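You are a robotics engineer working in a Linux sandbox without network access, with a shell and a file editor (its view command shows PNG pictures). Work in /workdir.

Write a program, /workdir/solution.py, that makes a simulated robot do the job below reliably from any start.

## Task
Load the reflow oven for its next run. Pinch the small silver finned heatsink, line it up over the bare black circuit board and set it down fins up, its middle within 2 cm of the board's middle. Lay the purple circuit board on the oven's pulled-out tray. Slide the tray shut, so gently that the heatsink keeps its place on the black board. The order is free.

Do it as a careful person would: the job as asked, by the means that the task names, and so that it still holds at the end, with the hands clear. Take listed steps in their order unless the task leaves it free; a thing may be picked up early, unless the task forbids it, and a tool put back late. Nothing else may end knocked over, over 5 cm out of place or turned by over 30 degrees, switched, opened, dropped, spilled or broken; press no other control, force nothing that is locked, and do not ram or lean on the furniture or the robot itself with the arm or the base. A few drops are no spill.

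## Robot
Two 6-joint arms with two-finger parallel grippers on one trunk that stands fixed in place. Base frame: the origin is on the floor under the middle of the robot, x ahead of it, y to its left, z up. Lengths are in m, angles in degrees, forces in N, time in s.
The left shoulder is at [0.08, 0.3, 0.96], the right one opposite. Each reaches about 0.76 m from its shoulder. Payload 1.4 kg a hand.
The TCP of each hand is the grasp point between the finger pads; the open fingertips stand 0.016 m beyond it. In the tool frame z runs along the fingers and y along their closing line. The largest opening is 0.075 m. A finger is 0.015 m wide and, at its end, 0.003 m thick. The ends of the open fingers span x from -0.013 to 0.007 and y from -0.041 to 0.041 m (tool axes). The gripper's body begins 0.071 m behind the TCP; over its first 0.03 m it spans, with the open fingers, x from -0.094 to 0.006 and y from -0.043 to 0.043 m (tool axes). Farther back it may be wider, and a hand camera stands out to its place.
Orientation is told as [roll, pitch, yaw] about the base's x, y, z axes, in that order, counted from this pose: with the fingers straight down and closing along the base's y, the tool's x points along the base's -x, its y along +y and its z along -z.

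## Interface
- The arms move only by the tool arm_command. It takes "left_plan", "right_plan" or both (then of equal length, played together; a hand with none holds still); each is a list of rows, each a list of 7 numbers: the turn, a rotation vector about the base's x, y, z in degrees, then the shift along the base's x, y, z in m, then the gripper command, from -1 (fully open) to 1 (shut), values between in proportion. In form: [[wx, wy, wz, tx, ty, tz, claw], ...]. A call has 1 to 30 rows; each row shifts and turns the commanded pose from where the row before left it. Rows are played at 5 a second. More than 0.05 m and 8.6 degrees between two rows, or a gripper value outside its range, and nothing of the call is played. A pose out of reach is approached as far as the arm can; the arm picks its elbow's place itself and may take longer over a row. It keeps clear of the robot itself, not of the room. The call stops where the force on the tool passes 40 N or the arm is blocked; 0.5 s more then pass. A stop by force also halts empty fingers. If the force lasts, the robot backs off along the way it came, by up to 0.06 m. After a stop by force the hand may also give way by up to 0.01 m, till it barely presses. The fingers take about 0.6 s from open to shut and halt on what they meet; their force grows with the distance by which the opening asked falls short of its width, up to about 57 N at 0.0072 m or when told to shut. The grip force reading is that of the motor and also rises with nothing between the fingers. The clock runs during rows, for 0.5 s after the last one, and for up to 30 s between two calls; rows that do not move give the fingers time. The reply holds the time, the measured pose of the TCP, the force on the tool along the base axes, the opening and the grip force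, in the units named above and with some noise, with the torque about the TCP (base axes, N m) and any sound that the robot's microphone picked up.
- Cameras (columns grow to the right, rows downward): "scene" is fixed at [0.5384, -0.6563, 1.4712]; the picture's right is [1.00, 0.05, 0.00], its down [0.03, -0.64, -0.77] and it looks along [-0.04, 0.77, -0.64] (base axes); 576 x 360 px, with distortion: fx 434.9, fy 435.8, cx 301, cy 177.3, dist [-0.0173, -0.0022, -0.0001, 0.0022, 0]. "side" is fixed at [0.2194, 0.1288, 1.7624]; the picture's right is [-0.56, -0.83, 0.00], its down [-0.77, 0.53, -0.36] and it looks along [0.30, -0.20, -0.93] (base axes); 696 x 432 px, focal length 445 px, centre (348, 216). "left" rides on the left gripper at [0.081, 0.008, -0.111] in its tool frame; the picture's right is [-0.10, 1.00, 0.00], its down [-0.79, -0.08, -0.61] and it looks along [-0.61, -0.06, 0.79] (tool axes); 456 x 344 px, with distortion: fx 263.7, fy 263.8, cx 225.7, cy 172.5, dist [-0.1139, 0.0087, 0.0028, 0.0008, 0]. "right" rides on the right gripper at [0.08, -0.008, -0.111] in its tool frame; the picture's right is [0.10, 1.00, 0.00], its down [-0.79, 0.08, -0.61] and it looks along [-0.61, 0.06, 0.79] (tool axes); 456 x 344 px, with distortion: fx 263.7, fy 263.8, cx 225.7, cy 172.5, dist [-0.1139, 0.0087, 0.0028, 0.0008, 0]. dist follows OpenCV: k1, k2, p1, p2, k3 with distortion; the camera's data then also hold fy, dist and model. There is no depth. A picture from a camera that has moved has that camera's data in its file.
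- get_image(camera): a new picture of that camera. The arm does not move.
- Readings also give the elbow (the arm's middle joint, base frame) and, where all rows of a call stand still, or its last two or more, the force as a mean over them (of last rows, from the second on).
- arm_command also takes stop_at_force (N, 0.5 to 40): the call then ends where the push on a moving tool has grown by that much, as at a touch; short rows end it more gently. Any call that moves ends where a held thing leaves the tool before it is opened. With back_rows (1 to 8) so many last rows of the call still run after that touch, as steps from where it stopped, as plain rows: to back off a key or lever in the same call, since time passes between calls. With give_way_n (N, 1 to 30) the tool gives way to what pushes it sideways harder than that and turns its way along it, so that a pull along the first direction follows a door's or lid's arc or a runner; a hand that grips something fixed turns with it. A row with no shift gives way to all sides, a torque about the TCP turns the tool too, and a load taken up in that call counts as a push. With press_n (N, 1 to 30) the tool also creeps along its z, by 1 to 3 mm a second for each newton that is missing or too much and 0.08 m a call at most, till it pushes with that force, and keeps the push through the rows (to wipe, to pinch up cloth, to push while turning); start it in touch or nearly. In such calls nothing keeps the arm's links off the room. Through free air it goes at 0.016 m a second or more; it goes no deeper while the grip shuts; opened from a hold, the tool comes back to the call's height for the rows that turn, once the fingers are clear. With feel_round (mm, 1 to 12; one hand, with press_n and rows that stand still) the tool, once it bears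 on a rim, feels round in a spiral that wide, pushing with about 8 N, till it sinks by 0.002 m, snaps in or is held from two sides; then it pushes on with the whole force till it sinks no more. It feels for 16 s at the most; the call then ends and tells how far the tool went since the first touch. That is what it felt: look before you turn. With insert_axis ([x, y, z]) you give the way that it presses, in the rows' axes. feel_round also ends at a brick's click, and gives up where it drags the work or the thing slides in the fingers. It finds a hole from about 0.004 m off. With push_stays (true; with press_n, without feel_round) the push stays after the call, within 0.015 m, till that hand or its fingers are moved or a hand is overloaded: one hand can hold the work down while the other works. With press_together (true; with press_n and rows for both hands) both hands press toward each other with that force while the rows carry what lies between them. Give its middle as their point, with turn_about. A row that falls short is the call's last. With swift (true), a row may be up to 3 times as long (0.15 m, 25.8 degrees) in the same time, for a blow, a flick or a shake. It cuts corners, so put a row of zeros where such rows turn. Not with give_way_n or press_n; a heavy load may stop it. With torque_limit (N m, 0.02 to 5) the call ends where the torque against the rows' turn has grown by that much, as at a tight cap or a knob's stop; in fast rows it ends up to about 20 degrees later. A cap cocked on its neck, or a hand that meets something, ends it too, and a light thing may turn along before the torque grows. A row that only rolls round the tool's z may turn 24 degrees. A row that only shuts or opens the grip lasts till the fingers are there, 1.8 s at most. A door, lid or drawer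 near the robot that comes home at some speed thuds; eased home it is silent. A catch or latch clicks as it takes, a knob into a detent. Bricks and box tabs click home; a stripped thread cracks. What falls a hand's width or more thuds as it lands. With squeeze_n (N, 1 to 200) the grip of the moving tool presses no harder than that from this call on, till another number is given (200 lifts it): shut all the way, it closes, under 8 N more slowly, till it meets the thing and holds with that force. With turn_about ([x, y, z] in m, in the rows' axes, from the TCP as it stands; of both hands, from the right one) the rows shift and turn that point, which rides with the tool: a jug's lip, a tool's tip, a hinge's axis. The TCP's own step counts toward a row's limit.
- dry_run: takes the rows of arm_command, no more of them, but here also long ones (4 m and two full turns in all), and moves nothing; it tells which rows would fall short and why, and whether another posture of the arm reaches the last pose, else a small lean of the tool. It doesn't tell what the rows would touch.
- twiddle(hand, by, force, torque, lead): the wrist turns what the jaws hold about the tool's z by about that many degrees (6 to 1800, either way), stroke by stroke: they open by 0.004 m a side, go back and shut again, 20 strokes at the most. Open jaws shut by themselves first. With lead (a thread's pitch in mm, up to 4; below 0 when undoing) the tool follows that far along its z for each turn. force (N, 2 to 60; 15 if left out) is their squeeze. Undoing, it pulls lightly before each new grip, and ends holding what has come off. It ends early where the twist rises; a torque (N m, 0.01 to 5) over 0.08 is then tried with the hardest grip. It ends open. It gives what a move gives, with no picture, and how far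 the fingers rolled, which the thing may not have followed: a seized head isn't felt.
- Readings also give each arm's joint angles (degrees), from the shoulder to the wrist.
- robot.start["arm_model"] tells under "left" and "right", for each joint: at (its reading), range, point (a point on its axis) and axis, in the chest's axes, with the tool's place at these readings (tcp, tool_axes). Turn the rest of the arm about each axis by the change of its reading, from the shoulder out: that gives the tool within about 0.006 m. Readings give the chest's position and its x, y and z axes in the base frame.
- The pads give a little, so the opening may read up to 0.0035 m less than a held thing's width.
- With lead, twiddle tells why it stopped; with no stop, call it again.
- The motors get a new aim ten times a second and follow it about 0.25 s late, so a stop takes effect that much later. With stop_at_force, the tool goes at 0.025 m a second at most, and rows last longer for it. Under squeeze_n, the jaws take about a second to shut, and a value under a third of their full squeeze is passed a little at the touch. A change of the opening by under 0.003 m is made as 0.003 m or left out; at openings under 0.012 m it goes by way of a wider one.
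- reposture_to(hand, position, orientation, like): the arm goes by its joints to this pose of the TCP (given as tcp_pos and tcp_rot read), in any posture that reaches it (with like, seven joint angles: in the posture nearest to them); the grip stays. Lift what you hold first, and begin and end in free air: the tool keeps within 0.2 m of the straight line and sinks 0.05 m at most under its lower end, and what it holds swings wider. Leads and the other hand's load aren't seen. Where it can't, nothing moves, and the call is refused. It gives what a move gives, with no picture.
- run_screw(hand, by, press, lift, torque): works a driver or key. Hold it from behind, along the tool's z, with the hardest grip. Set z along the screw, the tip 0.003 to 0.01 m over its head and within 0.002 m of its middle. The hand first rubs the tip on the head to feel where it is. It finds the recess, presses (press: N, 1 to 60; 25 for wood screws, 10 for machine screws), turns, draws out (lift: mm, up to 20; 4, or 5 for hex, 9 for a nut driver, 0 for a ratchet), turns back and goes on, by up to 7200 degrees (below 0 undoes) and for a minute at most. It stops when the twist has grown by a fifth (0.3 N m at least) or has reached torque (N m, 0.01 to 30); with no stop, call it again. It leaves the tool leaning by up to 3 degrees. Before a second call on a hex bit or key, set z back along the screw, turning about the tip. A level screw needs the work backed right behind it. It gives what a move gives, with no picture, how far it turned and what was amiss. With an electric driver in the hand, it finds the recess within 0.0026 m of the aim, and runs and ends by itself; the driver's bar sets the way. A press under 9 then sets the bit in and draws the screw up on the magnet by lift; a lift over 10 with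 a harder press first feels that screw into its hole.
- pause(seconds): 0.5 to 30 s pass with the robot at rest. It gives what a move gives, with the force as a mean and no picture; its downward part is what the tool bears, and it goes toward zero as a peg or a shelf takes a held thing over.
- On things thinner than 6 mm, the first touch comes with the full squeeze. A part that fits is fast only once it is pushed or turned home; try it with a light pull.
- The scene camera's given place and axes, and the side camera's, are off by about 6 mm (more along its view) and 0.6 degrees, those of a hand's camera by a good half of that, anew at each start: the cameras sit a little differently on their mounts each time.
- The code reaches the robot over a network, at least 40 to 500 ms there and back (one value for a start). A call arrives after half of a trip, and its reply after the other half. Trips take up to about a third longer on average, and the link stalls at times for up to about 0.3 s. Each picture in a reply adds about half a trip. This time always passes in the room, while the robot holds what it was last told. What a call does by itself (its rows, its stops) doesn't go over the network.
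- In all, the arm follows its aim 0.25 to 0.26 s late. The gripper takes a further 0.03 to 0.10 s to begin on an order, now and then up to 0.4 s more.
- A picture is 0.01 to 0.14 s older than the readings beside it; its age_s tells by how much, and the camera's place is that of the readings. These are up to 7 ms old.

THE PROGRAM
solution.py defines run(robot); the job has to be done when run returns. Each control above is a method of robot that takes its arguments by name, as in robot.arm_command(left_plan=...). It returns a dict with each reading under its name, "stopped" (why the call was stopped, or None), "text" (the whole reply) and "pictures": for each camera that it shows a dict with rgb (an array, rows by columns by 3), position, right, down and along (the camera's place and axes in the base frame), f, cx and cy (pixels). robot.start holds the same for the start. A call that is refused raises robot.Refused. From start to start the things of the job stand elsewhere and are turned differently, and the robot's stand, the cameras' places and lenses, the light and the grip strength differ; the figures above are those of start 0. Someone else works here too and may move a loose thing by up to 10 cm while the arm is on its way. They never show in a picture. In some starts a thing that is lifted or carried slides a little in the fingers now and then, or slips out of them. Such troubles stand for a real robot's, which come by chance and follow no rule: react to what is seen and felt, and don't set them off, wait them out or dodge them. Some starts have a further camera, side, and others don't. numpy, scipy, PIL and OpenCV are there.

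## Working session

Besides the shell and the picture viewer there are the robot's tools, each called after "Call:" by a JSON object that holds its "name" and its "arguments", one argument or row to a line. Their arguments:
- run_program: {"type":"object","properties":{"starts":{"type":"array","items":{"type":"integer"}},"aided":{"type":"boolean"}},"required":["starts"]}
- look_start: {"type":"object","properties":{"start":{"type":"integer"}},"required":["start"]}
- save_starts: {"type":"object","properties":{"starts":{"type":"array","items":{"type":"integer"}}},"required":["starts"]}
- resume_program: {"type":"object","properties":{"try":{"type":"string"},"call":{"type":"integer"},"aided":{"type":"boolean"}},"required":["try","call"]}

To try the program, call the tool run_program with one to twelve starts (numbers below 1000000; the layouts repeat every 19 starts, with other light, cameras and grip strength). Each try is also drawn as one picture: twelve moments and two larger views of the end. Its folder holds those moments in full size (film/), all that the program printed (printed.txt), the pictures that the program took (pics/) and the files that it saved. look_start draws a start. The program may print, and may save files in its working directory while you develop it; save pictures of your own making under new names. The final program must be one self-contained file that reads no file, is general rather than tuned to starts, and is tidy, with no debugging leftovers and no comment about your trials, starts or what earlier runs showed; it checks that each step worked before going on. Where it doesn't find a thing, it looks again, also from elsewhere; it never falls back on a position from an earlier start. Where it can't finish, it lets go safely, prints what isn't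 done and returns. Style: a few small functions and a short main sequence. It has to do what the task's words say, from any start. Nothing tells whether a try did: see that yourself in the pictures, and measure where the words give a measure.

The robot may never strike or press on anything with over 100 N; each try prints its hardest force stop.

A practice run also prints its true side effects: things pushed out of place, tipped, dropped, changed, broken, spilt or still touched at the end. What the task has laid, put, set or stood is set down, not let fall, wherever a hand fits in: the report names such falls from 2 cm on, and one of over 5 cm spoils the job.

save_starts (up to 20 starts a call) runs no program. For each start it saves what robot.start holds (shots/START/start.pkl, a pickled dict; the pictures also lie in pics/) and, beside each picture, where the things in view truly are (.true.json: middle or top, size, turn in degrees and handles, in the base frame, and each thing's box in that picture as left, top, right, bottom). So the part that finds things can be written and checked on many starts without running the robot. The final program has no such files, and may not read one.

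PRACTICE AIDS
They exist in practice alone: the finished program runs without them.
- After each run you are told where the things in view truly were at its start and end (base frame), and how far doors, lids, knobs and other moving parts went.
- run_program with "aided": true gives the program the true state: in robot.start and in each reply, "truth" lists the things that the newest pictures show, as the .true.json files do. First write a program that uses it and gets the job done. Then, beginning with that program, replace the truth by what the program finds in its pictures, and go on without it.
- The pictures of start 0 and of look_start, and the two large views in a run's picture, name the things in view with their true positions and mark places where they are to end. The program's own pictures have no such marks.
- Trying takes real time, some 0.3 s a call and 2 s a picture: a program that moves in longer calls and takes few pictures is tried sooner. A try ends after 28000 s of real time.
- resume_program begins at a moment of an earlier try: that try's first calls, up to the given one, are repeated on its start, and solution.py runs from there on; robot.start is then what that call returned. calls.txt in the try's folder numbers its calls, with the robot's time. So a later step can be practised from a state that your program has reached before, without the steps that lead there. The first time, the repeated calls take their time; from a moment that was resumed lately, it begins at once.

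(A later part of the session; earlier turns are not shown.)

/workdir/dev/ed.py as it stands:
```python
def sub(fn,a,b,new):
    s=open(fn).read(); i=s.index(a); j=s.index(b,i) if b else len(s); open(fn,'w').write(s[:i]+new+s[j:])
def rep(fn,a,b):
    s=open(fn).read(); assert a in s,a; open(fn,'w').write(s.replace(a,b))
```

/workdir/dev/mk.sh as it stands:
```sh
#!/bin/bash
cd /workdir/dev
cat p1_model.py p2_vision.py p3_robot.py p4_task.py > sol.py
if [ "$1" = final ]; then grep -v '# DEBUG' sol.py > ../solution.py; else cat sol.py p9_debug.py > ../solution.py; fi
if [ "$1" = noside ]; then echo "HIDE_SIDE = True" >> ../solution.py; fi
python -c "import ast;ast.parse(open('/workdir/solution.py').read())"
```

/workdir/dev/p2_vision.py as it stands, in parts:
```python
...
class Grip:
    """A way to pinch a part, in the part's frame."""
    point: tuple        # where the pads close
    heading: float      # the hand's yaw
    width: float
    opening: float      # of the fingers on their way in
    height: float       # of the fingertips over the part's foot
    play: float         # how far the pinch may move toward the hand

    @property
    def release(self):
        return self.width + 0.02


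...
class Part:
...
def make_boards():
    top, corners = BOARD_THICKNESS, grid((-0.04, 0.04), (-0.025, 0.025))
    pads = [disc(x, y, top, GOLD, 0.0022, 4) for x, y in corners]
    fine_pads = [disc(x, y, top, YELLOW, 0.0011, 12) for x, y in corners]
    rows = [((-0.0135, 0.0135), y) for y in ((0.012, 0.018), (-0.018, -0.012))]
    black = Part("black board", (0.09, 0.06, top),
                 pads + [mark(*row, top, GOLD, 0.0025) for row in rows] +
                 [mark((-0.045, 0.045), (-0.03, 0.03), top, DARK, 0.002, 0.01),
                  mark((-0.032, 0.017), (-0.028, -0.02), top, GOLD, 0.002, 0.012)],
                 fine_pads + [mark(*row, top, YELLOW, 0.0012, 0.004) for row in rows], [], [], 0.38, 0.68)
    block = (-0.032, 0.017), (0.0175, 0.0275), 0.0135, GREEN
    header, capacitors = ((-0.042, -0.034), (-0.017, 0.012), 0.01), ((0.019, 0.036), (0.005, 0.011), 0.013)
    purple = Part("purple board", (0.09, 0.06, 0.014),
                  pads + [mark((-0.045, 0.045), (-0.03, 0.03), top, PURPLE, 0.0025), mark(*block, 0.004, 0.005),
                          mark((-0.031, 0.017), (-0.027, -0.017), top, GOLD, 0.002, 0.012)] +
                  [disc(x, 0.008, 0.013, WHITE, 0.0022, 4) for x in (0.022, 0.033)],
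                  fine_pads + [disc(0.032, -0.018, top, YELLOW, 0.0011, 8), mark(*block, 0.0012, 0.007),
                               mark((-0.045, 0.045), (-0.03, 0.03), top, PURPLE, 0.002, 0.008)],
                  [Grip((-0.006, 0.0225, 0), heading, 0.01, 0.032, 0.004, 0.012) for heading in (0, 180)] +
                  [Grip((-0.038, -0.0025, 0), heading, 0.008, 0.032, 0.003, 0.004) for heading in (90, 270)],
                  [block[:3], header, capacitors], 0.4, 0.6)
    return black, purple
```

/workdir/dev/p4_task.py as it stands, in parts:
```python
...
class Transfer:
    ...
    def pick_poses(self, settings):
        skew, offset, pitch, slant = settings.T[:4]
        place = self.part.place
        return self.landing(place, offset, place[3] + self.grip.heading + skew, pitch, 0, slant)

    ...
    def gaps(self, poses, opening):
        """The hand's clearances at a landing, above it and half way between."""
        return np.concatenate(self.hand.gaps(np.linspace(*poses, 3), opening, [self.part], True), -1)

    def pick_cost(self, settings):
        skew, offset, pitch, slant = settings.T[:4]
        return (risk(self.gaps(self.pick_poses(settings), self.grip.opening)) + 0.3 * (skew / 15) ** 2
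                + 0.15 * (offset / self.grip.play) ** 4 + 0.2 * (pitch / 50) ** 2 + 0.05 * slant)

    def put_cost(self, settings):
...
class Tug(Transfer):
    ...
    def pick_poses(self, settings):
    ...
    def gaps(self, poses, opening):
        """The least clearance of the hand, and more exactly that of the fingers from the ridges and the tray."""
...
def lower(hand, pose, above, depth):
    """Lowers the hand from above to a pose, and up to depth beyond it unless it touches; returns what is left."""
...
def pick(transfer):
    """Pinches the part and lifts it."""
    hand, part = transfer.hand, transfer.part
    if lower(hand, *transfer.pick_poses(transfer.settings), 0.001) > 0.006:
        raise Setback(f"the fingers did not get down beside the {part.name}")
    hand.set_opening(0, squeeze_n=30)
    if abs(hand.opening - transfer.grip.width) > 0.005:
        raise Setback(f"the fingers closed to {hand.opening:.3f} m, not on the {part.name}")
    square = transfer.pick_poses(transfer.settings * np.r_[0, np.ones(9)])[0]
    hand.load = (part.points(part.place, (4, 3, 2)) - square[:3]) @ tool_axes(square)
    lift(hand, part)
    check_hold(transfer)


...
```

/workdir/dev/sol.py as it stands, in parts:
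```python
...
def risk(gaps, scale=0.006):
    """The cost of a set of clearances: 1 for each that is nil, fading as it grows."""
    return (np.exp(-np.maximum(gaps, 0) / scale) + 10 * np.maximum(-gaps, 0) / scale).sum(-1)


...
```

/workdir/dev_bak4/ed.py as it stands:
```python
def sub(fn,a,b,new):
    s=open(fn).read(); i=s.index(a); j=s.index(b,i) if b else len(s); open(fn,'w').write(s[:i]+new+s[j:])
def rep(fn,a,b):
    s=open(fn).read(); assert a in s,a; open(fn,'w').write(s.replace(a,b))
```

```bash
cd /workdir/dev && python dry.py > /tmp/dry_before.txt; python - <<'E'
from ed import *
rep('p2_vision.py','''                  [Grip((-0.006, 0.0225, 0), heading, 0.01, 0.032, 0.004, 0.012) for heading in (0, 180)] +
                  [Grip((-0.038, -0.0025, 0), heading, 0.008, 0.032, 0.003, 0.004) for heading in (90, 270)],
                  [block[:3], header, capacitors], 0.4, 0.6)''','''                  grips, [block[:3], header, capacitors], 0.4, 0.6)''')
rep('p2_vision.py','''    purple = Part("purple board"''','''    grips = [Grip((x, 0.0225, 0), heading, 0.01, 0.032, 0.004, 0.011) for x, heading in ((-0.005, 0), (-0.014, 180))]
    grips += [Grip((-0.038, -0.0025, 0), heading, 0.008, 0.032, 0.003, 0.004) for heading in (90, 270)]
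    purple = Part("purple board"''')
rep('p2_vision.py','''    play: float         # how far the pinch may move toward the hand
''','''    play: float         # how far the pinch may move toward the hand
    tries: int = 0
''')
rep('p4_task.py','''        return (risk(self.gaps(self.pick_poses(settings), self.grip.opening)) + 0.3 * (skew / 15) ** 2
                + 0.15 * (offset / self.grip.play) ** 4 + 0.2 * (pitch / 50) ** 2 + 0.05 * slant)''','''        return (risk(self.gaps(self.pick_poses(settings), self.grip.opening)) + 0.3 * (skew / 15) ** 2
                + 0.15 * (offset / self.grip.play) ** 4 + 0.2 * (pitch / 50) ** 2 + 0.05 * slant
                + 0.3 * self.grip.tries ** 2)''')
rep('p4_task.py','''    hand, part = transfer.hand, transfer.part
    if lower(hand, *transfer''','''    hand, part = transfer.hand, transfer.part
    transfer.grip.tries += 1
    if lower(hand, *transfer''')
E
./mk.sh; python dry.py > /tmp/dry_after.txt; paste -d'\n' /tmp/dry_before.txt /tmp/dry_after.txt
```

```text
0 purp l sh[-5 10] g13 z945 r0 | heat r sh[  5 -10] g5 z977 r0 cpu6
0 purp l sh[-5 10] g13 z945 r0 | heat r sh[  5 -10] g5 z977 r0 cpu8
1 purp l sh[ 0 10] g12 z946 r0 | heat r sh[0 0] g14 z963 r0 cpu6
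1 purp l sh[ 0 10] g12 z946 r0 | heat r sh[0 0] g14 z963 r0 cpu6
2 purp l sh[-5  0] g3 z945 r0 | heat r sh[  0 -15] g10 z986 r0 cpu6
2 purp l sh[0 0] g9 z948 r0 | heat r sh[  0 -15] g10 z986 r0 cpu6
3 purp l sh[-5  0] g18 z946 r0 | heat r sh[0 0] g11 z983 r0 cpu6
3 purp l sh[-5  0] g12 z947 r0 | heat r sh[0 0] g9 z982 r0 cpu7
4 purp l sh[ 0 10] g8 z946 r0 | heat r sh[0 0] g16 z976 r0 cpu6
4 purp l sh[ 0 10] g8 z946 r0 | heat r sh[0 0] g16 z976 r0 cpu6
5 purp l sh[ 0 30] g11 z946 r0 | heat r sh[-10   0] g9 z979 r0 cpu6
5 purp l sh[ 0 30] g11 z946 r0 | heat r sh[-10   0] g9 z979 r0 cpu5
6 purp l sh[-10   5] g9 z947 r0 | heat r sh[0 0] g13 z982 r0 cpu6
6 purp l sh[-10   5] g13 z947 r0 | heat r sh[0 0] g13 z982 r0 cpu6
7 purp l sh[-5 -5] g11 z948 r0 | heat r sh[0 0] g13 z979 r0 cpu6
7 purp l sh[-5 -5] g10 z947 r0 | heat r sh[0 0] g13 z979 r0 cpu6
8 purp l sh[  5 -15] g14 z947 r0 | heat r sh[ 0 -5] g17 z969 r0 cpu6
8 purp l sh[  5 -10] g16 z947 r0 | heat r sh[ 0 -5] g17 z969 r0 cpu7
9 purp l sh[0 0] g12 z946 r0 | heat r sh[-5  0] g22 z953 r0 cpu6
9 purp l sh[0 0] g10 z946 r0 | heat r sh[-5  0] g22 z953 r0 cpu5
10 purp l sh[0 0] g10 z947 r0 | heat r sh[0 0] g16 z974 r0 cpu6
10 purp l sh[0 0] g11 z947 r0 | heat r sh[0 0] g16 z974 r0 cpu6
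11 purp l sh[  0 -10] g5 z945 r0 | heat r sh[0 0] g18 z961 r0 cpu6
11 purp l sh[  0 -10] g5 z945 r0 | heat r sh[0 0] g18 z961 r0 cpu6
12 purp l sh[ -5 -10] g17 z946 r0 | heat r sh[0 0] g17 z966 r0 cpu7
12 purp l sh[ -5 -10] g17 z946 r0 | heat r sh[0 0] g17 z966 r0 cpu7
13 purp l sh[-5 25] g11 z946 r0 | heat r sh[0 0] g7 z977 r0 cpu7
13 purp l sh[-5 25] g12 z946 r0 | heat r sh[0 0] g7 z977 r0 cpu6
14 purp l sh[-5  0] g7 z945 r0 | heat r sh[0 0] g18 z963 r0 cpu7
14 purp l sh[-5  0] g9 z945 r0 | heat r sh[0 0] g18 z963 r0 cpu6
15 purp l sh[-5  5] g9 z947 r0 | heat r sh[0 0] g10 z986 r0 cpu8
15 purp l sh[-5  5] g9 z947 r0 | heat r sh[0 0] g10 z986 r0 cpu7
16 purp l sh[ 5 10] g14 z946 r0 | heat r sh[0 0] g8 z969 r0 cpu7
16 purp l sh[ 5 10] g13 z946 r0 | heat r sh[0 0] g8 z969 r0 cpu7
17 purp l sh[ 0 10] g12 z946 r0 | heat r sh[0 0] g8 z970 r0 cpu7
17 purp l sh[ 0 10] g12 z946 r0 | heat r sh[0 0] g8 z970 r0 cpu7
18 purp l sh[ 0 15] g8 z1028 r0 | heat r sh[ 0 -5] g14 z970 r0 cpu8
18 purp l sh[ 0 20] g7 z1019 r0 | heat r sh[ 0 -5] g14 z970 r0 cpu7
```

Call:
{"name": "run_program", "arguments": {
  "starts": [303,312,313,314,315,316,317,318,319,320,321,322],
  "aided": true
}}

```text
start 303: the program ran to its end; ended at 387 s after 230 calls; force stops 0; side effects: none; picture: runs/031_start303/film.png
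truly, at the start (base frame, m): heatsink middle [0.558, -0.192, 0.861], turned 97.0 degrees; bare bus board middle [0.582, -0.026, 0.887], turned -154.0 degrees; lighting board middle [0.42, 0.102, 0.857], turned 109.0 degrees; reflow oven tray top [0.59, 0.0, 0.886], turned -90.0 degrees; reflow oven drawer middle [0.545, 0.0, 0.899], slid to 0.2 (shut 0.0, open 0.2); stencil printer lid middle [0.603, 0.42, 0.884], turned to -0.0 degrees (shut 0.0, open 100.0); inspection microscope  switch middle [0.665, -0.312, 0.885], turned to -7.0 degrees (shut -7.0, open 7.0); inspection microscope save button middle [0.655, -0.44, 0.883], slid to -0.0 (shut 0.0, open 0.003); stencil squeegee middle [0.619, 0.49, 0.913], slid to 0.0 (shut 0.0, open 0.14); reflow oven power switch middle [0.684, -0.12, 1.022], turned to -7.0 degrees (shut -7.0, open 7.0); inspection microscope middle [0.75, -0.38, 1.015], turned -90.0 degrees; reflow oven start button middle [0.686, -0.05, 1.022], slid to -0.0 (shut 0.0, open 0.003); crimper lever middle [0.553, -0.65, 1.033], turned to -38.0 degrees (shut -38.0, open 2.0); microscope head middle [0.762, -0.38, 1.072], slid to 0.0 (shut 0.0, open 0.03)
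truly, at the end (base frame, m): reflow oven drawer middle [0.745, 0.0, 0.899], slid to 0.0 (shut 0.0, open 0.2); stencil printer lid middle [0.603, 0.42, 0.884], turned to -0.0 degrees (shut 0.0, open 100.0); stencil squeegee middle [0.619, 0.49, 0.913], slid to 0.0 (shut 0.0, open 0.14); inspection microscope  switch middle [0.665, -0.312, 0.885], turned to -7.0 degrees (shut -7.0, open 7.0); inspection microscope save button middle [0.655, -0.44, 0.883], slid to -0.0 (shut 0.0, open 0.003); crimper lever middle [0.553, -0.65, 1.033], turned to -38.0 degrees (shut -38.0, open 2.0); reflow oven power switch middle [0.684, -0.12, 1.022], turned to -7.0 degrees (shut -7.0, open 7.0)
truly, parts that move: reflow oven drawer slides from 0 (shut) to 200 (open) mm: 200 at the start, -0 to 200 on the way, 0 at the end; stencil printer lid turns from 0 (shut) to 100 (open) degrees: -0 at the start, -0 to -0 on the way, -0 at the end; inspection microscope  switch turns from -7 (shut) to 7 (open) degrees: -7 at the start, -7 to -7 on the way, -7 at the end; inspection microscope save button slides from 0 (shut) to 3 (open) mm: -0 at the start, -0 to -0 on the way, -0 at the end; stencil squeegee slides from 0 (shut) to 140 (open) mm: 0 at the start, 0 to 0 on the way, 0 at the end; reflow oven power switch turns from -7 (shut) to 7 (open) degrees: -7 at the start, -7 to -7 on the way, -7 at the end; reflow oven start button slides from 0 (shut) to 3 (open) mm: -0 at the start, -0 to -0 on the way, -0 at the end; crimper lever turns from -38 (shut) to 2 (open) degrees: -38 at the start, -38 to -38 on the way, -38 at the end
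Done: the tray is loaded and shut.
calls 231 cpu 34

start 312: the program ran to its end; ended at 315 s after 195 calls; force stops 0; side effects: none; picture: runs/031_start312/film.png
truly, at the start (base frame, m): heatsink middle [0.506, -0.25, 0.861], turned -113.0 degrees; bare bus board middle [0.503, -0.073, 0.887], turned 100.0 degrees; lighting board middle [0.501, 0.2, 0.857], turned 84.0 degrees; reflow oven tray top [0.54, -0.05, 0.886], turned -90.0 degrees; reflow oven drawer middle [0.495, -0.05, 0.899], slid to 0.2 (shut 0.0, open 0.2); stencil printer lid middle [0.553, 0.37, 0.884], turned to -0.0 degrees (shut 0.0, open 100.0); stencil squeegee middle [0.569, 0.44, 0.913], slid to 0.0 (shut 0.0, open 0.14); inspection microscope  switch middle [0.615, -0.362, 0.885], turned to -7.0 degrees (shut -7.0, open 7.0); inspection microscope save button middle [0.605, -0.49, 0.883], slid to -0.0 (shut 0.0, open 0.003); reflow oven power switch middle [0.634, -0.17, 1.022], turned to -7.0 degrees (shut -7.0, open 7.0); reflow oven start button middle [0.636, -0.1, 1.022], slid to -0.0 (shut 0.0, open 0.003); inspection microscope middle [0.7, -0.43, 1.015], turned -90.0 degrees; microscope head middle [0.712, -0.43, 1.072], slid to 0.0 (shut 0.0, open 0.03); encoder board middle [0.48, 0.71, 0.857], turned -90.0 degrees
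truly, at the end (base frame, m): reflow oven drawer middle [0.695, -0.05, 0.899], slid to 0.0 (shut 0.0, open 0.2); stencil printer lid middle [0.553, 0.37, 0.884], turned to -0.0 degrees (shut 0.0, open 100.0); stencil squeegee middle [0.569, 0.44, 0.913], slid to 0.0 (shut 0.0, open 0.14); inspection microscope  switch middle [0.615, -0.362, 0.885], turned to -7.0 degrees (shut -7.0, open 7.0); reflow oven power switch middle [0.634, -0.17, 1.022], turned to -7.0 degrees (shut -7.0, open 7.0); inspection microscope save button middle [0.605, -0.49, 0.883], slid to -0.0 (shut 0.0, open 0.003); reflow oven start button middle [0.636, -0.1, 1.022], slid to -0.0 (shut 0.0, open 0.003); crimper lever middle [0.503, -0.7, 1.033], turned to -38.0 degrees (shut -38.0, open 2.0); microscope head middle [0.712, -0.43, 1.072], slid to 0.0 (shut 0.0, open 0.03)
truly, parts that move: reflow oven drawer slides from 0 (shut) to 200 (open) mm: 200 at the start, -0 to 200 on the way, 0 at the end; stencil printer lid turns from 0 (shut) to 100 (open) degrees: -0 at the start, -0 to -0 on the way, -0 at the end; stencil squeegee slides from 0 (shut) to 140 (open) mm: 0 at the start, 0 to 0 on the way, 0 at the end; inspection microscope  switch turns from -7 (shut) to 7 (open) degrees: -7 at the start, -7 to -7 on the way, -7 at the end; inspection microscope save button slides from 0 (shut) to 3 (open) mm: -0 at the start, -0 to -0 on the way, -0 at the end; reflow oven power switch turns from -7 (shut) to 7 (open) degrees: -7 at the start, -7 to -7 on the way, -7 at the end; reflow oven start button slides from 0 (shut) to 3 (open) mm: -0 at the start, -0 to -0 on the way, -0 at the end; microscope head slides from 0 (shut) to 30 (open) mm: 0 at the start, 0 to 0 on the way, 0 at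 the end
Done: the tray is loaded and shut.
calls 196 cpu 32

start 313: the program ran to its end; ended at 309 s after 214 calls; force stops 0; side effects: none; picture: runs/031_start313/film.png
truly, at the start (base frame, m): heatsink middle [0.44, -0.281, 0.861], turned -166.0 degrees; bare bus board middle [0.563, -0.163, 0.887], turned -145.0 degrees; lighting board middle [0.456, 0.197, 0.857], turned 117.0 degrees; reflow oven tray top [0.59, -0.05, 0.886], turned -90.0 degrees; reflow oven drawer middle [0.545, -0.05, 0.899], slid to 0.2 (shut 0.0, open 0.2); stencil printer lid middle [0.603, 0.37, 0.884], turned to -0.0 degrees (shut 0.0, open 100.0); stencil squeegee middle [0.619, 0.44, 0.913], slid to 0.0 (shut 0.0, open 0.14); inspection microscope  switch middle [0.665, -0.362, 0.885], turned to -7.0 degrees (shut -7.0, open 7.0); encoder board middle [0.53, 0.71, 0.857], turned -90.0 degrees
truly, at the end (base frame, m): reflow oven drawer middle [0.745, -0.05, 0.899], slid to 0.0 (shut 0.0, open 0.2); stencil printer lid middle [0.603, 0.37, 0.884], turned to -0.0 degrees (shut 0.0, open 100.0); stencil squeegee middle [0.619, 0.44, 0.913], slid to 0.0 (shut 0.0, open 0.14); inspection microscope  switch middle [0.665, -0.362, 0.885], turned to -7.0 degrees (shut -7.0, open 7.0); reflow oven power switch middle [0.684, -0.17, 1.022], turned to -7.0 degrees (shut -7.0, open 7.0)
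truly, parts that move: reflow oven drawer slides from 0 (shut) to 200 (open) mm: 200 at the start, -0 to 200 on the way, 0 at the end; stencil printer lid turns from 0 (shut) to 100 (open) degrees: -0 at the start, -0 to -0 on the way, -0 at the end; stencil squeegee slides from 0 (shut) to 140 (open) mm: 0 at the start, 0 to 0 on the way, 0 at the end; inspection microscope  switch turns from -7 (shut) to 7 (open) degrees: -7 at the start, -7 to -7 on the way, -7 at the end; reflow oven power switch turns from -7 (shut) to 7 (open) degrees: -7 at the start, -7 to -7 on the way, -7 at the end; reflow oven start button slides from 0 (shut) to 3 (open) mm: -0 at the start, -0 to -0 on the way, -0 at the end; microscope head slides from 0 (shut) to 30 (open) mm: 0 at the start, 0 to 0 on the way, 0 at the end; crimper lever turns from -38 (shut) to 2 (open) degrees: -38 at the start, -38 to -38 on the way, -38 at the end
Looking again: the heatsink is not where it seemed to be.
Done: the tray is loaded and shut.
calls 215 cpu 43

start 314: the program ran to its end; ended at 319 s after 225 calls; force stops 0; side effects: none; picture: runs/031_start314/film.png
truly, at the start (base frame, m): heatsink middle [0.556, -0.255, 0.861], turned 103.0 degrees; bare bus board middle [0.601, -0.031, 0.887], turned 129.0 degrees; lighting board middle [0.47, 0.25, 0.857], turned 3.0 degrees; reflow oven tray top [0.59, 0.0, 0.886], turned -90.0 degrees; reflow oven drawer middle [0.545, 0.0, 0.899], slid to 0.2 (shut 0.0, open 0.2); stencil printer lid middle [0.603, 0.42, 0.884], turned to -0.0 degrees (shut 0.0, open 100.0); inspection microscope  switch middle [0.665, -0.312, 0.885], turned to -7.0 degrees (shut -7.0, open 7.0); stencil squeegee middle [0.619, 0.49,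 0.913], slid to 0.0 (shut 0.0, open 0.14); reflow oven power switch middle [0.684, -0.12, 1.022], turned to -7.0 degrees (shut -7.0, open 7.0); inspection microscope middle [0.75, -0.38, 1.015], turned -90.0 degrees; reflow oven start button middle [0.686, -0.05, 1.022], slid to -0.0 (shut 0.0, open 0.003); microscope head middle [0.762, -0.38, 1.072], slid to 0.0 (shut 0.0, open 0.03)
truly, at the end (base frame, m): reflow oven drawer middle [0.745, 0.0, 0.899], slid to 0.0 (shut 0.0, open 0.2); stencil printer lid middle [0.603, 0.42, 0.884], turned to -0.0 degrees (shut 0.0, open 100.0); stencil squeegee middle [0.619, 0.49, 0.913], slid to 0.0 (shut 0.0, open 0.14); inspection microscope  switch middle [0.665, -0.312, 0.885], turned to -7.0 degrees (shut -7.0, open 7.0); crimper lever middle [0.553, -0.65, 1.033], turned to -38.0 degrees (shut -38.0, open 2.0); inspection microscope save button middle [0.655, -0.44, 0.883], slid to -0.0 (shut 0.0, open 0.003)
truly, parts that move: reflow oven drawer slides from 0 (shut) to 200 (open) mm: 200 at the start, -0 to 200 on the way, 0 at the end; stencil printer lid turns from 0 (shut) to 100 (open) degrees: -0 at the start, -0 to -0 on the way, -0 at the end; inspection microscope  switch turns from -7 (shut) to 7 (open) degrees: -7 at the start, -7 to -7 on the way, -7 at the end; stencil squeegee slides from 0 (shut) to 140 (open) mm: 0 at the start, 0 to 0 on the way, 0 at the end; reflow oven power switch turns from -7 (shut) to 7 (open) degrees: -7 at the start, -7 to -7 on the way, -7 at the end; reflow oven start button slides from 0 (shut) to 3 (open) mm: -0 at the start, -0 to -0 on the way, -0 at the end; microscope head slides from 0 (shut) to 30 (open) mm: 0 at the start, 0 to 0 on the way, 0 at the end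; crimper lever turns from -38 (shut) to 2 (open) degrees: -38 at the start, -38 to -38 on the way, -38 at the end
Looking again: the purple board is not where it seemed to be.
Done: the tray is loaded and shut.
calls 226 cpu 41

start 315: the program ran to its end; ended at 356 s after 241 calls; force stops 0; side effects: none; picture: runs/031_start315/film.png
truly, at the start (base frame, m): heatsink middle [0.549, -0.414, 0.861], turned 106.0 degrees; bare bus board middle [0.625, -0.15, 0.887], turned -168.0 degrees; lighting board middle [0.608, 0.201, 0.857], turned 154.0 degrees; reflow oven tray top [0.64, -0.05, 0.886], turned -90.0 degrees; reflow oven drawer middle [0.595, -0.05, 0.899], slid to 0.2 (shut 0.0, open 0.2); stencil printer lid middle [0.653, 0.37, 0.884], turned to -0.0 degrees (shut 0.0, open 100.0); stencil squeegee middle [0.669, 0.44, 0.913], slid to 0.0 (shut 0.0, open 0.14); crimper lever middle [0.603, -0.7, 1.033], turned to -38.0 degrees (shut -38.0, open 2.0); inspection microscope save button middle [0.705, -0.49, 0.883], slid to -0.0 (shut 0.0, open 0.003)
truly, at the end (base frame, m): reflow oven drawer middle [0.795, -0.05, 0.899], slid to 0.0 (shut 0.0, open 0.2); stencil printer lid middle [0.653, 0.37, 0.884], turned to -0.0 degrees (shut 0.0, open 100.0); stencil squeegee middle [0.669, 0.44, 0.913], slid to 0.0 (shut 0.0, open 0.14)
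truly, parts that move: reflow oven drawer slides from 0 (shut) to 200 (open) mm: 200 at the start, -0 to 200 on the way, 0 at the end; stencil printer lid turns from 0 (shut) to 100 (open) degrees: -0 at the start, -0 to -0 on the way, -0 at the end; stencil squeegee slides from 0 (shut) to 140 (open) mm: 0 at the start, 0 to 0 on the way, 0 at the end; crimper lever turns from -38 (shut) to 2 (open) degrees: -38 at the start, -38 to -38 on the way, -38 at the end; inspection microscope save button slides from 0 (shut) to 3 (open) mm: -0 at the start, -0 to -0 on the way, -0 at the end; inspection microscope  switch turns from -7 (shut) to 7 (open) degrees: -7 at the start, -7 to -7 on the way, -7 at the end; reflow oven start button slides from 0 (shut) to 3 (open) mm: -0 at the start, -0 to -0 on the way, -0 at the end; reflow oven power switch turns from -7 (shut) to 7 (open) degrees: -7 at the start, -7 to -7 on the way, -7 at the end
Looking again: the purple board is not where it seemed to be.
Done: the tray is loaded and shut.
calls 242 cpu 43

start 316: the program ran to its end; ended at 295 s after 205 calls; force stops 0; side effects: none; picture: runs/031_start316/film.png
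truly, at the start (base frame, m): heatsink middle [0.458, -0.236, 0.861], turned -23.0 degrees; bare bus board middle [0.636, -0.014, 0.887], turned 101.0 degrees; lighting board middle [0.57, 0.345, 0.857], turned -48.0 degrees; reflow oven tray top [0.59, 0.1, 0.886], turned -90.0 degrees; reflow oven drawer middle [0.545, 0.1, 0.899], slid to 0.2 (shut 0.0, open 0.2); inspection microscope save button middle [0.655, -0.34, 0.883], slid to -0.0 (shut 0.0, open 0.003); inspection microscope  switch middle [0.665, -0.212, 0.885], turned to -7.0 degrees (shut -7.0, open 7.0); crimper lever middle [0.553, -0.55, 1.033], turned to -38.0 degrees (shut -38.0, open 2.0); stencil printer lid middle [0.603, 0.52, 0.884], turned to -0.0 degrees (shut 0.0, open 100.0); inspection microscope middle [0.75, -0.28, 1.015], turned -90.0 degrees; microscope head middle [0.762, -0.28, 1.072], slid to 0.0 (shut 0.0, open 0.03); reflow oven power switch middle [0.684, -0.02, 1.022], turned to -7.0 degrees (shut -7.0, open 7.0); stencil squeegee middle [0.619, 0.59, 0.913], slid to 0.0 (shut 0.0, open 0.14)
truly, at the end (base frame, m): reflow oven drawer middle [0.745, 0.1, 0.899], slid to 0.0 (shut 0.0, open 0.2); crimper lever middle [0.553, -0.55, 1.033], turned to -38.0 degrees (shut -38.0, open 2.0); stencil printer lid middle [0.603, 0.52, 0.884], turned to -0.0 degrees (shut 0.0, open 100.0); inspection microscope save button middle [0.655, -0.34, 0.883], slid to -0.0 (shut 0.0, open 0.003)
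truly, parts that move: reflow oven drawer slides from 0 (shut) to 200 (open) mm: 200 at the start, -0 to 200 on the way, 0 at the end; inspection microscope save button slides from 0 (shut) to 3 (open) mm: -0 at the start, -0 to -0 on the way, -0 at the end; inspection microscope  switch turns from -7 (shut) to 7 (open) degrees: -7 at the start, -7 to -7 on the way, -7 at the end; crimper lever turns from -38 (shut) to 2 (open) degrees: -38 at the start, -38 to -38 on the way, -38 at the end; stencil printer lid turns from 0 (shut) to 100 (open) degrees: -0 at the start, -0 to -0 on the way, -0 at the end; microscope head slides from 0 (shut) to 30 (open) mm: 0 at the start, 0 to 0 on the way, 0 at the end; reflow oven power switch turns from -7 (shut) to 7 (open) degrees: -7 at the start, -7 to -7 on the way, -7 at the end; stencil squeegee slides from 0 (shut) to 140 (open) mm: 0 at the start, 0 to 0 on the way, 0 at the end
Done: the tray is loaded and shut.
calls 206 cpu 31

start 317: the program ran to its end; ended at 526 s after 326 calls; force stops 0; side effects: none; picture: runs/031_start317/film.png
truly, at the start (base frame, m): heatsink middle [0.513, -0.324, 0.861], turned -30.0 degrees; bare bus board middle [0.677, 0.024, 0.887], turned -117.0 degrees; lighting board middle [0.604, 0.242, 0.857], turned -59.0 degrees; reflow oven tray top [0.64, 0.05, 0.886], turned -90.0 degrees; reflow oven drawer middle [0.595, 0.05, 0.899], slid to 0.2 (shut 0.0, open 0.2); stencil printer lid middle [0.653, 0.47, 0.884], turned to -0.0 degrees (shut 0.0, open 100.0); crimper lever middle [0.603, -0.6, 1.033], turned to -38.0 degrees (shut -38.0, open 2.0); stencil squeegee middle [0.669, 0.54, 0.913], slid to 0.0 (shut 0.0, open 0.14); inspection microscope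 save button middle [0.705, -0.39, 0.883], slid to -0.0 (shut 0.0, open 0.003); silicone mat middle [0.57, -0.88, 0.852], turned -90.0 degrees
truly, at the end (base frame, m): reflow oven drawer middle [0.795, 0.05, 0.899], slid to 0.0 (shut 0.0, open 0.2); crimper lever middle [0.603, -0.6, 1.033], turned to -38.0 degrees (shut -38.0, open 2.0)
truly, parts that move: reflow oven drawer slides from 0 (shut) to 200 (open) mm: 200 at the start, -0 to 200 on the way, 0 at the end; stencil printer lid turns from 0 (shut) to 100 (open) degrees: -0 at the start, -0 to -0 on the way, -0 at the end; crimper lever turns from -38 (shut) to 2 (open) degrees: -38 at the start, -38 to -38 on the way, -38 at the end; stencil squeegee slides from 0 (shut) to 140 (open) mm: 0 at the start, 0 to 0 on the way, 0 at the end; inspection microscope save button slides from 0 (shut) to 3 (open) mm: -0 at the start, -0 to -0 on the way, -0 at the end; inspection microscope  switch turns from -7 (shut) to 7 (open) degrees: -7 at the start, -7 to -7 on the way, -7 at the end; reflow oven start button slides from 0 (shut) to 3 (open) mm: -0 at the start, -0 to -0 on the way, -0 at the end; reflow oven power switch turns from -7 (shut) to 7 (open) degrees: -7 at the start, -7 to -7 on the way, -7 at the end
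Looking again: the purple board is not where it seemed to be.
Done: the tray is loaded and shut.
calls 327 cpu 75

start 318: the program ran to its end; ended at 360 s after 219 calls; force stops 0; side effects: none; picture: runs/031_start318/film.png
truly, at the start (base frame, m): heatsink middle [0.561, -0.361, 0.861], turned -53.0 degrees; bare bus board middle [0.604, -0.112, 0.887], turned 96.0 degrees; lighting board middle [0.479, 0.372, 0.857], turned -171.0 degrees; reflow oven tray top [0.64, 0.0, 0.886], turned -90.0 degrees; reflow oven drawer middle [0.595, 0.0, 0.899], slid to 0.2 (shut 0.0, open 0.2); stencil printer lid middle [0.653, 0.42, 0.884], turned to -0.0 degrees (shut 0.0, open 100.0); stencil squeegee middle [0.669, 0.49, 0.913], slid to 0.0 (shut 0.0, open 0.14); crimper lever middle [0.603, -0.65, 1.033], turned to -38.0 degrees (shut -38.0, open 2.0); inspection microscope save button middle [0.705, -0.44, 0.883], slid to -0.0 (shut 0.0, open 0.003)
truly, at the end (base frame, m): reflow oven drawer middle [0.795, 0.0, 0.899], slid to 0.0 (shut 0.0, open 0.2); stencil printer lid middle [0.653, 0.42, 0.884], turned to -0.0 degrees (shut 0.0, open 100.0); stencil squeegee middle [0.669, 0.49, 0.913], slid to 0.0 (shut 0.0, open 0.14)
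truly, parts that move: reflow oven drawer slides from 0 (shut) to 200 (open) mm: 200 at the start, -0 to 200 on the way, 0 at the end; stencil printer lid turns from 0 (shut) to 100 (open) degrees: -0 at the start, -0 to -0 on the way, -0 at the end; stencil squeegee slides from 0 (shut) to 140 (open) mm: 0 at the start, 0 to 0 on the way, 0 at the end; crimper lever turns from -38 (shut) to 2 (open) degrees: -38 at the start, -38 to -38 on the way, -38 at the end; inspection microscope save button slides from 0 (shut) to 3 (open) mm: -0 at the start, -0 to -0 on the way, -0 at the end; inspection microscope  switch turns from -7 (shut) to 7 (open) degrees: -7 at the start, -7 to -7 on the way, -7 at the end; reflow oven start button slides from 0 (shut) to 3 (open) mm: -0 at the start, -0 to -0 on the way, -0 at the end; reflow oven power switch turns from -7 (shut) to 7 (open) degrees: -7 at the start, -7 to -7 on the way, -7 at the end
Done: the tray is loaded and shut.
calls 220 cpu 29

start 319: the program ran to its end; ended at 380 s after 249 calls; force stops 0; side effects: none; picture: runs/031_start319/film.png
truly, at the start (base frame, m): heatsink middle [0.486, -0.289, 0.861], turned 70.0 degrees; bare bus board middle [0.622, 0.044, 0.887], turned -78.0 degrees; lighting board middle [0.424, 0.201, 0.857], turned 62.0 degrees; reflow oven tray top [0.59, 0.05, 0.886], turned -90.0 degrees; reflow oven drawer middle [0.545, 0.05, 0.899], slid to 0.2 (shut 0.0, open 0.2); stencil printer lid middle [0.603, 0.47, 0.884], turned to -0.0 degrees (shut 0.0, open 100.0); stencil squeegee middle [0.619, 0.54, 0.913], slid to 0.0 (shut 0.0, open 0.14); crimper lever middle [0.553, -0.6, 1.033], turned to -38.0 degrees (shut -38.0, open 2.0); inspection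 microscope save button middle [0.655, -0.39, 0.883], slid to -0.0 (shut 0.0, open 0.003); reflow oven start button middle [0.686, 0.0, 1.022], slid to -0.0 (shut 0.0, open 0.003); inspection microscope  switch middle [0.665, -0.262, 0.885], turned to -7.0 degrees (shut -7.0, open 7.0)
truly, at the end (base frame, m): reflow oven drawer middle [0.745, 0.05, 0.899], slid to 0.0 (shut 0.0, open 0.2); crimper lever middle [0.553, -0.6, 1.033], turned to -38.0 degrees (shut -38.0, open 2.0); stencil printer lid middle [0.603, 0.47, 0.884], turned to -0.0 degrees (shut 0.0, open 100.0); inspection microscope save button middle [0.655, -0.39, 0.883], slid to -0.0 (shut 0.0, open 0.003); stencil squeegee middle [0.619, 0.54, 0.913], slid to 0.0 (shut 0.0, open 0.14); inspection microscope  switch middle [0.665, -0.262, 0.885], turned to -7.0 degrees (shut -7.0, open 7.0)
truly, parts that move: reflow oven drawer slides from 0 (shut) to 200 (open) mm: 200 at the start, -0 to 200 on the way, 0 at the end; stencil printer lid turns from 0 (shut) to 100 (open) degrees: -0 at the start, -0 to -0 on the way, -0 at the end; stencil squeegee slides from 0 (shut) to 140 (open) mm: 0 at the start, 0 to 0 on the way, 0 at the end; crimper lever turns from -38 (shut) to 2 (open) degrees: -38 at the start, -38 to -38 on the way, -38 at the end; inspection microscope save button slides from 0 (shut) to 3 (open) mm: -0 at the start, -0 to -0 on the way, -0 at the end; reflow oven start button slides from 0 (shut) to 3 (open) mm: -0 at the start, -0 to -0 on the way, -0 at the end; inspection microscope  switch turns from -7 (shut) to 7 (open) degrees: -7 at the start, -7 to -7 on the way, -7 at the end; reflow oven power switch turns from -7 (shut) to 7 (open) degrees: -7 at the start, -7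 to -7 on the way, -7 at the end
Looking again: the purple board is not where it seemed to be.
Done: the tray is loaded and shut.
calls 250 cpu 55

start 320: the program ran to its end; ended at 334 s after 232 calls; force stops 0; side effects: none; picture: runs/031_start320/film.png
truly, at the start (base frame, m): heatsink middle [0.461, -0.176, 0.861], turned 149.0 degrees; bare bus board middle [0.511, 0.115, 0.887], turned -132.0 degrees; lighting board middle [0.492, 0.362, 0.857], turned 135.0 degrees; reflow oven tray top [0.54, 0.15, 0.886], turned -90.0 degrees; reflow oven drawer middle [0.495, 0.15, 0.899], slid to 0.2 (shut 0.0, open 0.2); inspection microscope save button middle [0.605, -0.29, 0.883], slid to -0.0 (shut 0.0, open 0.003); inspection microscope  switch middle [0.615, -0.162, 0.885], turned to -7.0 degrees (shut -7.0, open 7.0); crimper lever middle [0.503, -0.5, 1.033], turned to -38.0 degrees (shut -38.0, open 2.0); inspection microscope middle [0.7, -0.23, 1.015], turned -90.0 degrees; stencil printer lid middle [0.553, 0.57, 0.884], turned to -0.0 degrees (shut 0.0, open 100.0); microscope head middle [0.712, -0.23, 1.072], slid to 0.0 (shut 0.0, open 0.03); reflow oven start button middle [0.636, 0.1, 1.022], slid to -0.0 (shut 0.0, open 0.003); microscope focus dial middle [0.8, -0.258, 0.99], turned to 0.1 degrees (shut 0.0, open 180.0); reflow oven power switch middle [0.634, 0.03, 1.022], turned to -7.0 degrees (shut -7.0, open 7.0); stencil squeegee middle [0.569, 0.64, 0.913], slid to 0.0 (shut 0.0, open 0.14)
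truly, at the end (base frame, m): reflow oven drawer middle [0.695, 0.15, 0.899], slid to 0.0 (shut 0.0, open 0.2); crimper lever middle [0.503, -0.5, 1.033], turned to -38.0 degrees (shut -38.0, open 2.0); inspection microscope save button middle [0.605, -0.29, 0.883], slid to -0.0 (shut 0.0, open 0.003); stencil printer lid middle [0.553, 0.57, 0.884], turned to -0.0 degrees (shut 0.0, open 100.0); inspection microscope  switch middle [0.615, -0.162, 0.885], turned to -7.0 degrees (shut -7.0, open 7.0); reflow oven start button middle [0.636, 0.1, 1.022], slid to -0.0 (shut 0.0, open 0.003); stencil squeegee middle [0.569, 0.64, 0.913], slid to 0.0 (shut 0.0, open 0.14)
truly, parts that move: reflow oven drawer slides from 0 (shut) to 200 (open) mm: 200 at the start, -0 to 200 on the way, 0 at the end; inspection microscope save button slides from 0 (shut) to 3 (open) mm: -0 at the start, -0 to -0 on the way, -0 at the end; inspection microscope  switch turns from -7 (shut) to 7 (open) degrees: -7 at the start, -7 to -7 on the way, -7 at the end; crimper lever turns from -38 (shut) to 2 (open) degrees: -38 at the start, -38 to -38 on the way, -38 at the end; stencil printer lid turns from 0 (shut) to 100 (open) degrees: -0 at the start, -0 to -0 on the way, -0 at the end; microscope head slides from 0 (shut) to 30 (open) mm: 0 at the start, 0 to 0 on the way, 0 at the end; reflow oven start button slides from 0 (shut) to 3 (open) mm: -0 at the start, -0 to -0 on the way, -0 at the end; microscope focus dial turns from 0 (shut) to 180 (open) degrees: 0.1 at the start, 0.1 to 0.1 on the way, 0.1 at the end
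Done: the tray is loaded and shut.
calls 233 cpu 35

start 321: the program ran to its end; ended at 406 s after 236 calls; force stops 0; side effects: none; picture: runs/031_start321/film.png
truly, at the start (base frame, m): heatsink middle [0.37, -0.155, 0.861], turned -123.0 degrees; bare bus board middle [0.556, 0.098, 0.887], turned 11.0 degrees; lighting board middle [0.448, 0.368, 0.857], turned -113.0 degrees; reflow oven tray top [0.54, 0.15, 0.886], turned -90.0 degrees; reflow oven drawer middle [0.495, 0.15, 0.899], slid to 0.2 (shut 0.0, open 0.2); inspection microscope  switch middle [0.615, -0.162, 0.885], turned to -7.0 degrees (shut -7.0, open 7.0); crimper lever middle [0.503, -0.5, 1.033], turned to -38.0 degrees (shut -38.0, open 2.0); inspection microscope middle [0.7, -0.23, 1.015], turned -90.0 degrees; stencil printer lid middle [0.553, 0.57, 0.884], turned to -0.0 degrees (shut 0.0, open 100.0); microscope head middle [0.712, -0.23, 1.072], slid to 0.0 (shut 0.0, open 0.03); reflow oven start button middle [0.636, 0.1, 1.022], slid to -0.0 (shut 0.0, open 0.003); microscope focus dial middle [0.8, -0.258, 0.99], turned to 0.1 degrees (shut 0.0, open 180.0); reflow oven power switch middle [0.634, 0.03, 1.022], turned to -7.0 degrees (shut -7.0, open 7.0); stencil squeegee middle [0.569, 0.64, 0.913], slid to 0.0 (shut 0.0, open 0.14)
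truly, at the end (base frame, m): reflow oven drawer middle [0.695, 0.15, 0.899], slid to 0.0 (shut 0.0, open 0.2); crimper lever middle [0.503, -0.5, 1.033], turned to -38.0 degrees (shut -38.0, open 2.0); stencil printer lid middle [0.553, 0.57, 0.884], turned to -0.0 degrees (shut 0.0, open 100.0); inspection microscope  switch middle [0.615, -0.162, 0.885], turned to -7.0 degrees (shut -7.0, open 7.0); reflow oven start button middle [0.636, 0.1, 1.022], slid to -0.0 (shut 0.0, open 0.003)
truly, parts that move: reflow oven drawer slides from 0 (shut) to 200 (open) mm: 200 at the start, -0 to 200 on the way, 0 at the end; inspection microscope  switch turns from -7 (shut) to 7 (open) degrees: -7 at the start, -7 to -7 on the way, -7 at the end; crimper lever turns from -38 (shut) to 2 (open) degrees: -38 at the start, -38 to -38 on the way, -38 at the end; stencil printer lid turns from 0 (shut) to 100 (open) degrees: -0 at the start, -0 to -0 on the way, -0 at the end; microscope head slides from 0 (shut) to 30 (open) mm: 0 at the start, 0 to 0 on the way, 0 at the end; reflow oven start button slides from 0 (shut) to 3 (open) mm: -0 at the start, -0 to -0 on the way, -0 at the end; microscope focus dial turns from 0 (shut) to 180 (open) degrees: 0.1 at the start, 0.1 to 0.1 on the way, 0.1 at the end; reflow oven power switch turns from -7 (shut) to 7 (open) degrees: -7 at the start, -7 to -7 on the way, -7 at the end
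Looking again: the heatsink is not where it seemed to be.
Done: the tray is loaded and shut.
calls 237 cpu 43

start 322: the program ran to its end; ended at 452 s after 267 calls; force stops 0; side effects: none; picture: runs/031_start322/film.png
truly, at the start (base frame, m): heatsink middle [0.558, -0.192, 0.861], turned 97.0 degrees; bare bus board middle [0.582, -0.026, 0.887], turned -154.0 degrees; lighting board middle [0.42, 0.102, 0.857], turned 109.0 degrees; reflow oven tray top [0.59, 0.0, 0.886], turned -90.0 degrees; reflow oven drawer middle [0.545, 0.0, 0.899], slid to 0.2 (shut 0.0, open 0.2); stencil printer lid middle [0.603, 0.42, 0.884], turned to -0.0 degrees (shut 0.0, open 100.0); inspection microscope  switch middle [0.665, -0.312, 0.885], turned to -7.0 degrees (shut -7.0, open 7.0); inspection microscope save button middle [0.655, -0.44, 0.883], slid to -0.0 (shut 0.0, open 0.003); stencil squeegee middle [0.619, 0.49, 0.913], slid to 0.0 (shut 0.0, open 0.14); reflow oven power switch middle [0.684, -0.12, 1.022], turned to -7.0 degrees (shut -7.0, open 7.0); inspection microscope middle [0.75, -0.38, 1.015], turned -90.0 degrees; reflow oven start button middle [0.686, -0.05, 1.022], slid to -0.0 (shut 0.0, open 0.003); microscope head middle [0.762, -0.38, 1.072], slid to 0.0 (shut 0.0, open 0.03)
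truly, at the end (base frame, m): reflow oven drawer middle [0.745, 0.0, 0.899], slid to 0.0 (shut 0.0, open 0.2); stencil printer lid middle [0.603, 0.42, 0.884], turned to -0.0 degrees (shut 0.0, open 100.0); stencil squeegee middle [0.619, 0.49, 0.913], slid to 0.0 (shut 0.0, open 0.14); inspection microscope  switch middle [0.665, -0.312, 0.885], turned to -7.0 degrees (shut -7.0, open 7.0); inspection microscope save button middle [0.655, -0.44, 0.883], slid to -0.0 (shut 0.0, open 0.003); crimper lever middle [0.553, -0.65, 1.033], turned to -38.0 degrees (shut -38.0, open 2.0); reflow oven power switch middle [0.684, -0.12, 1.022], turned to -7.0 degrees (shut -7.0, open 7.0)
truly, parts that move: reflow oven drawer slides from 0 (shut) to 200 (open) mm: 200 at the start, -0 to 200 on the way, 0 at the end; stencil printer lid turns from 0 (shut) to 100 (open) degrees: -0 at the start, -0 to -0 on the way, -0 at the end; inspection microscope  switch turns from -7 (shut) to 7 (open) degrees: -7 at the start, -7 to -7 on the way, -7 at the end; inspection microscope save button slides from 0 (shut) to 3 (open) mm: -0 at the start, -0 to -0 on the way, -0 at the end; stencil squeegee slides from 0 (shut) to 140 (open) mm: 0 at the start, 0 to 0 on the way, 0 at the end; reflow oven power switch turns from -7 (shut) to 7 (open) degrees: -7 at the start, -7 to -7 on the way, -7 at the end; reflow oven start button slides from 0 (shut) to 3 (open) mm: -0 at the start, -0 to -0 on the way, -0 at the end; microscope head slides from 0 (shut) to 30 (open) mm: 0 at the start, 0 to 0 on the way, 0 at the end
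Looking again: the right arm was stopped: stopped in row 3 (right hand): the held thing left the tool; the commanded pose is now the measured one.
While putting it back: the heatsink slipped out of the fingers.
Looking again: the heatsink is not where it seemed to be.
Looking again: the right arm was stopped: stopped in row 4 (right hand): the held thing left the tool; the commanded pose is now the measured one.
While putting it back: the heatsink slipped out of the fingers.
Done: the tray is loaded and shut.
calls 268 cpu 51
```

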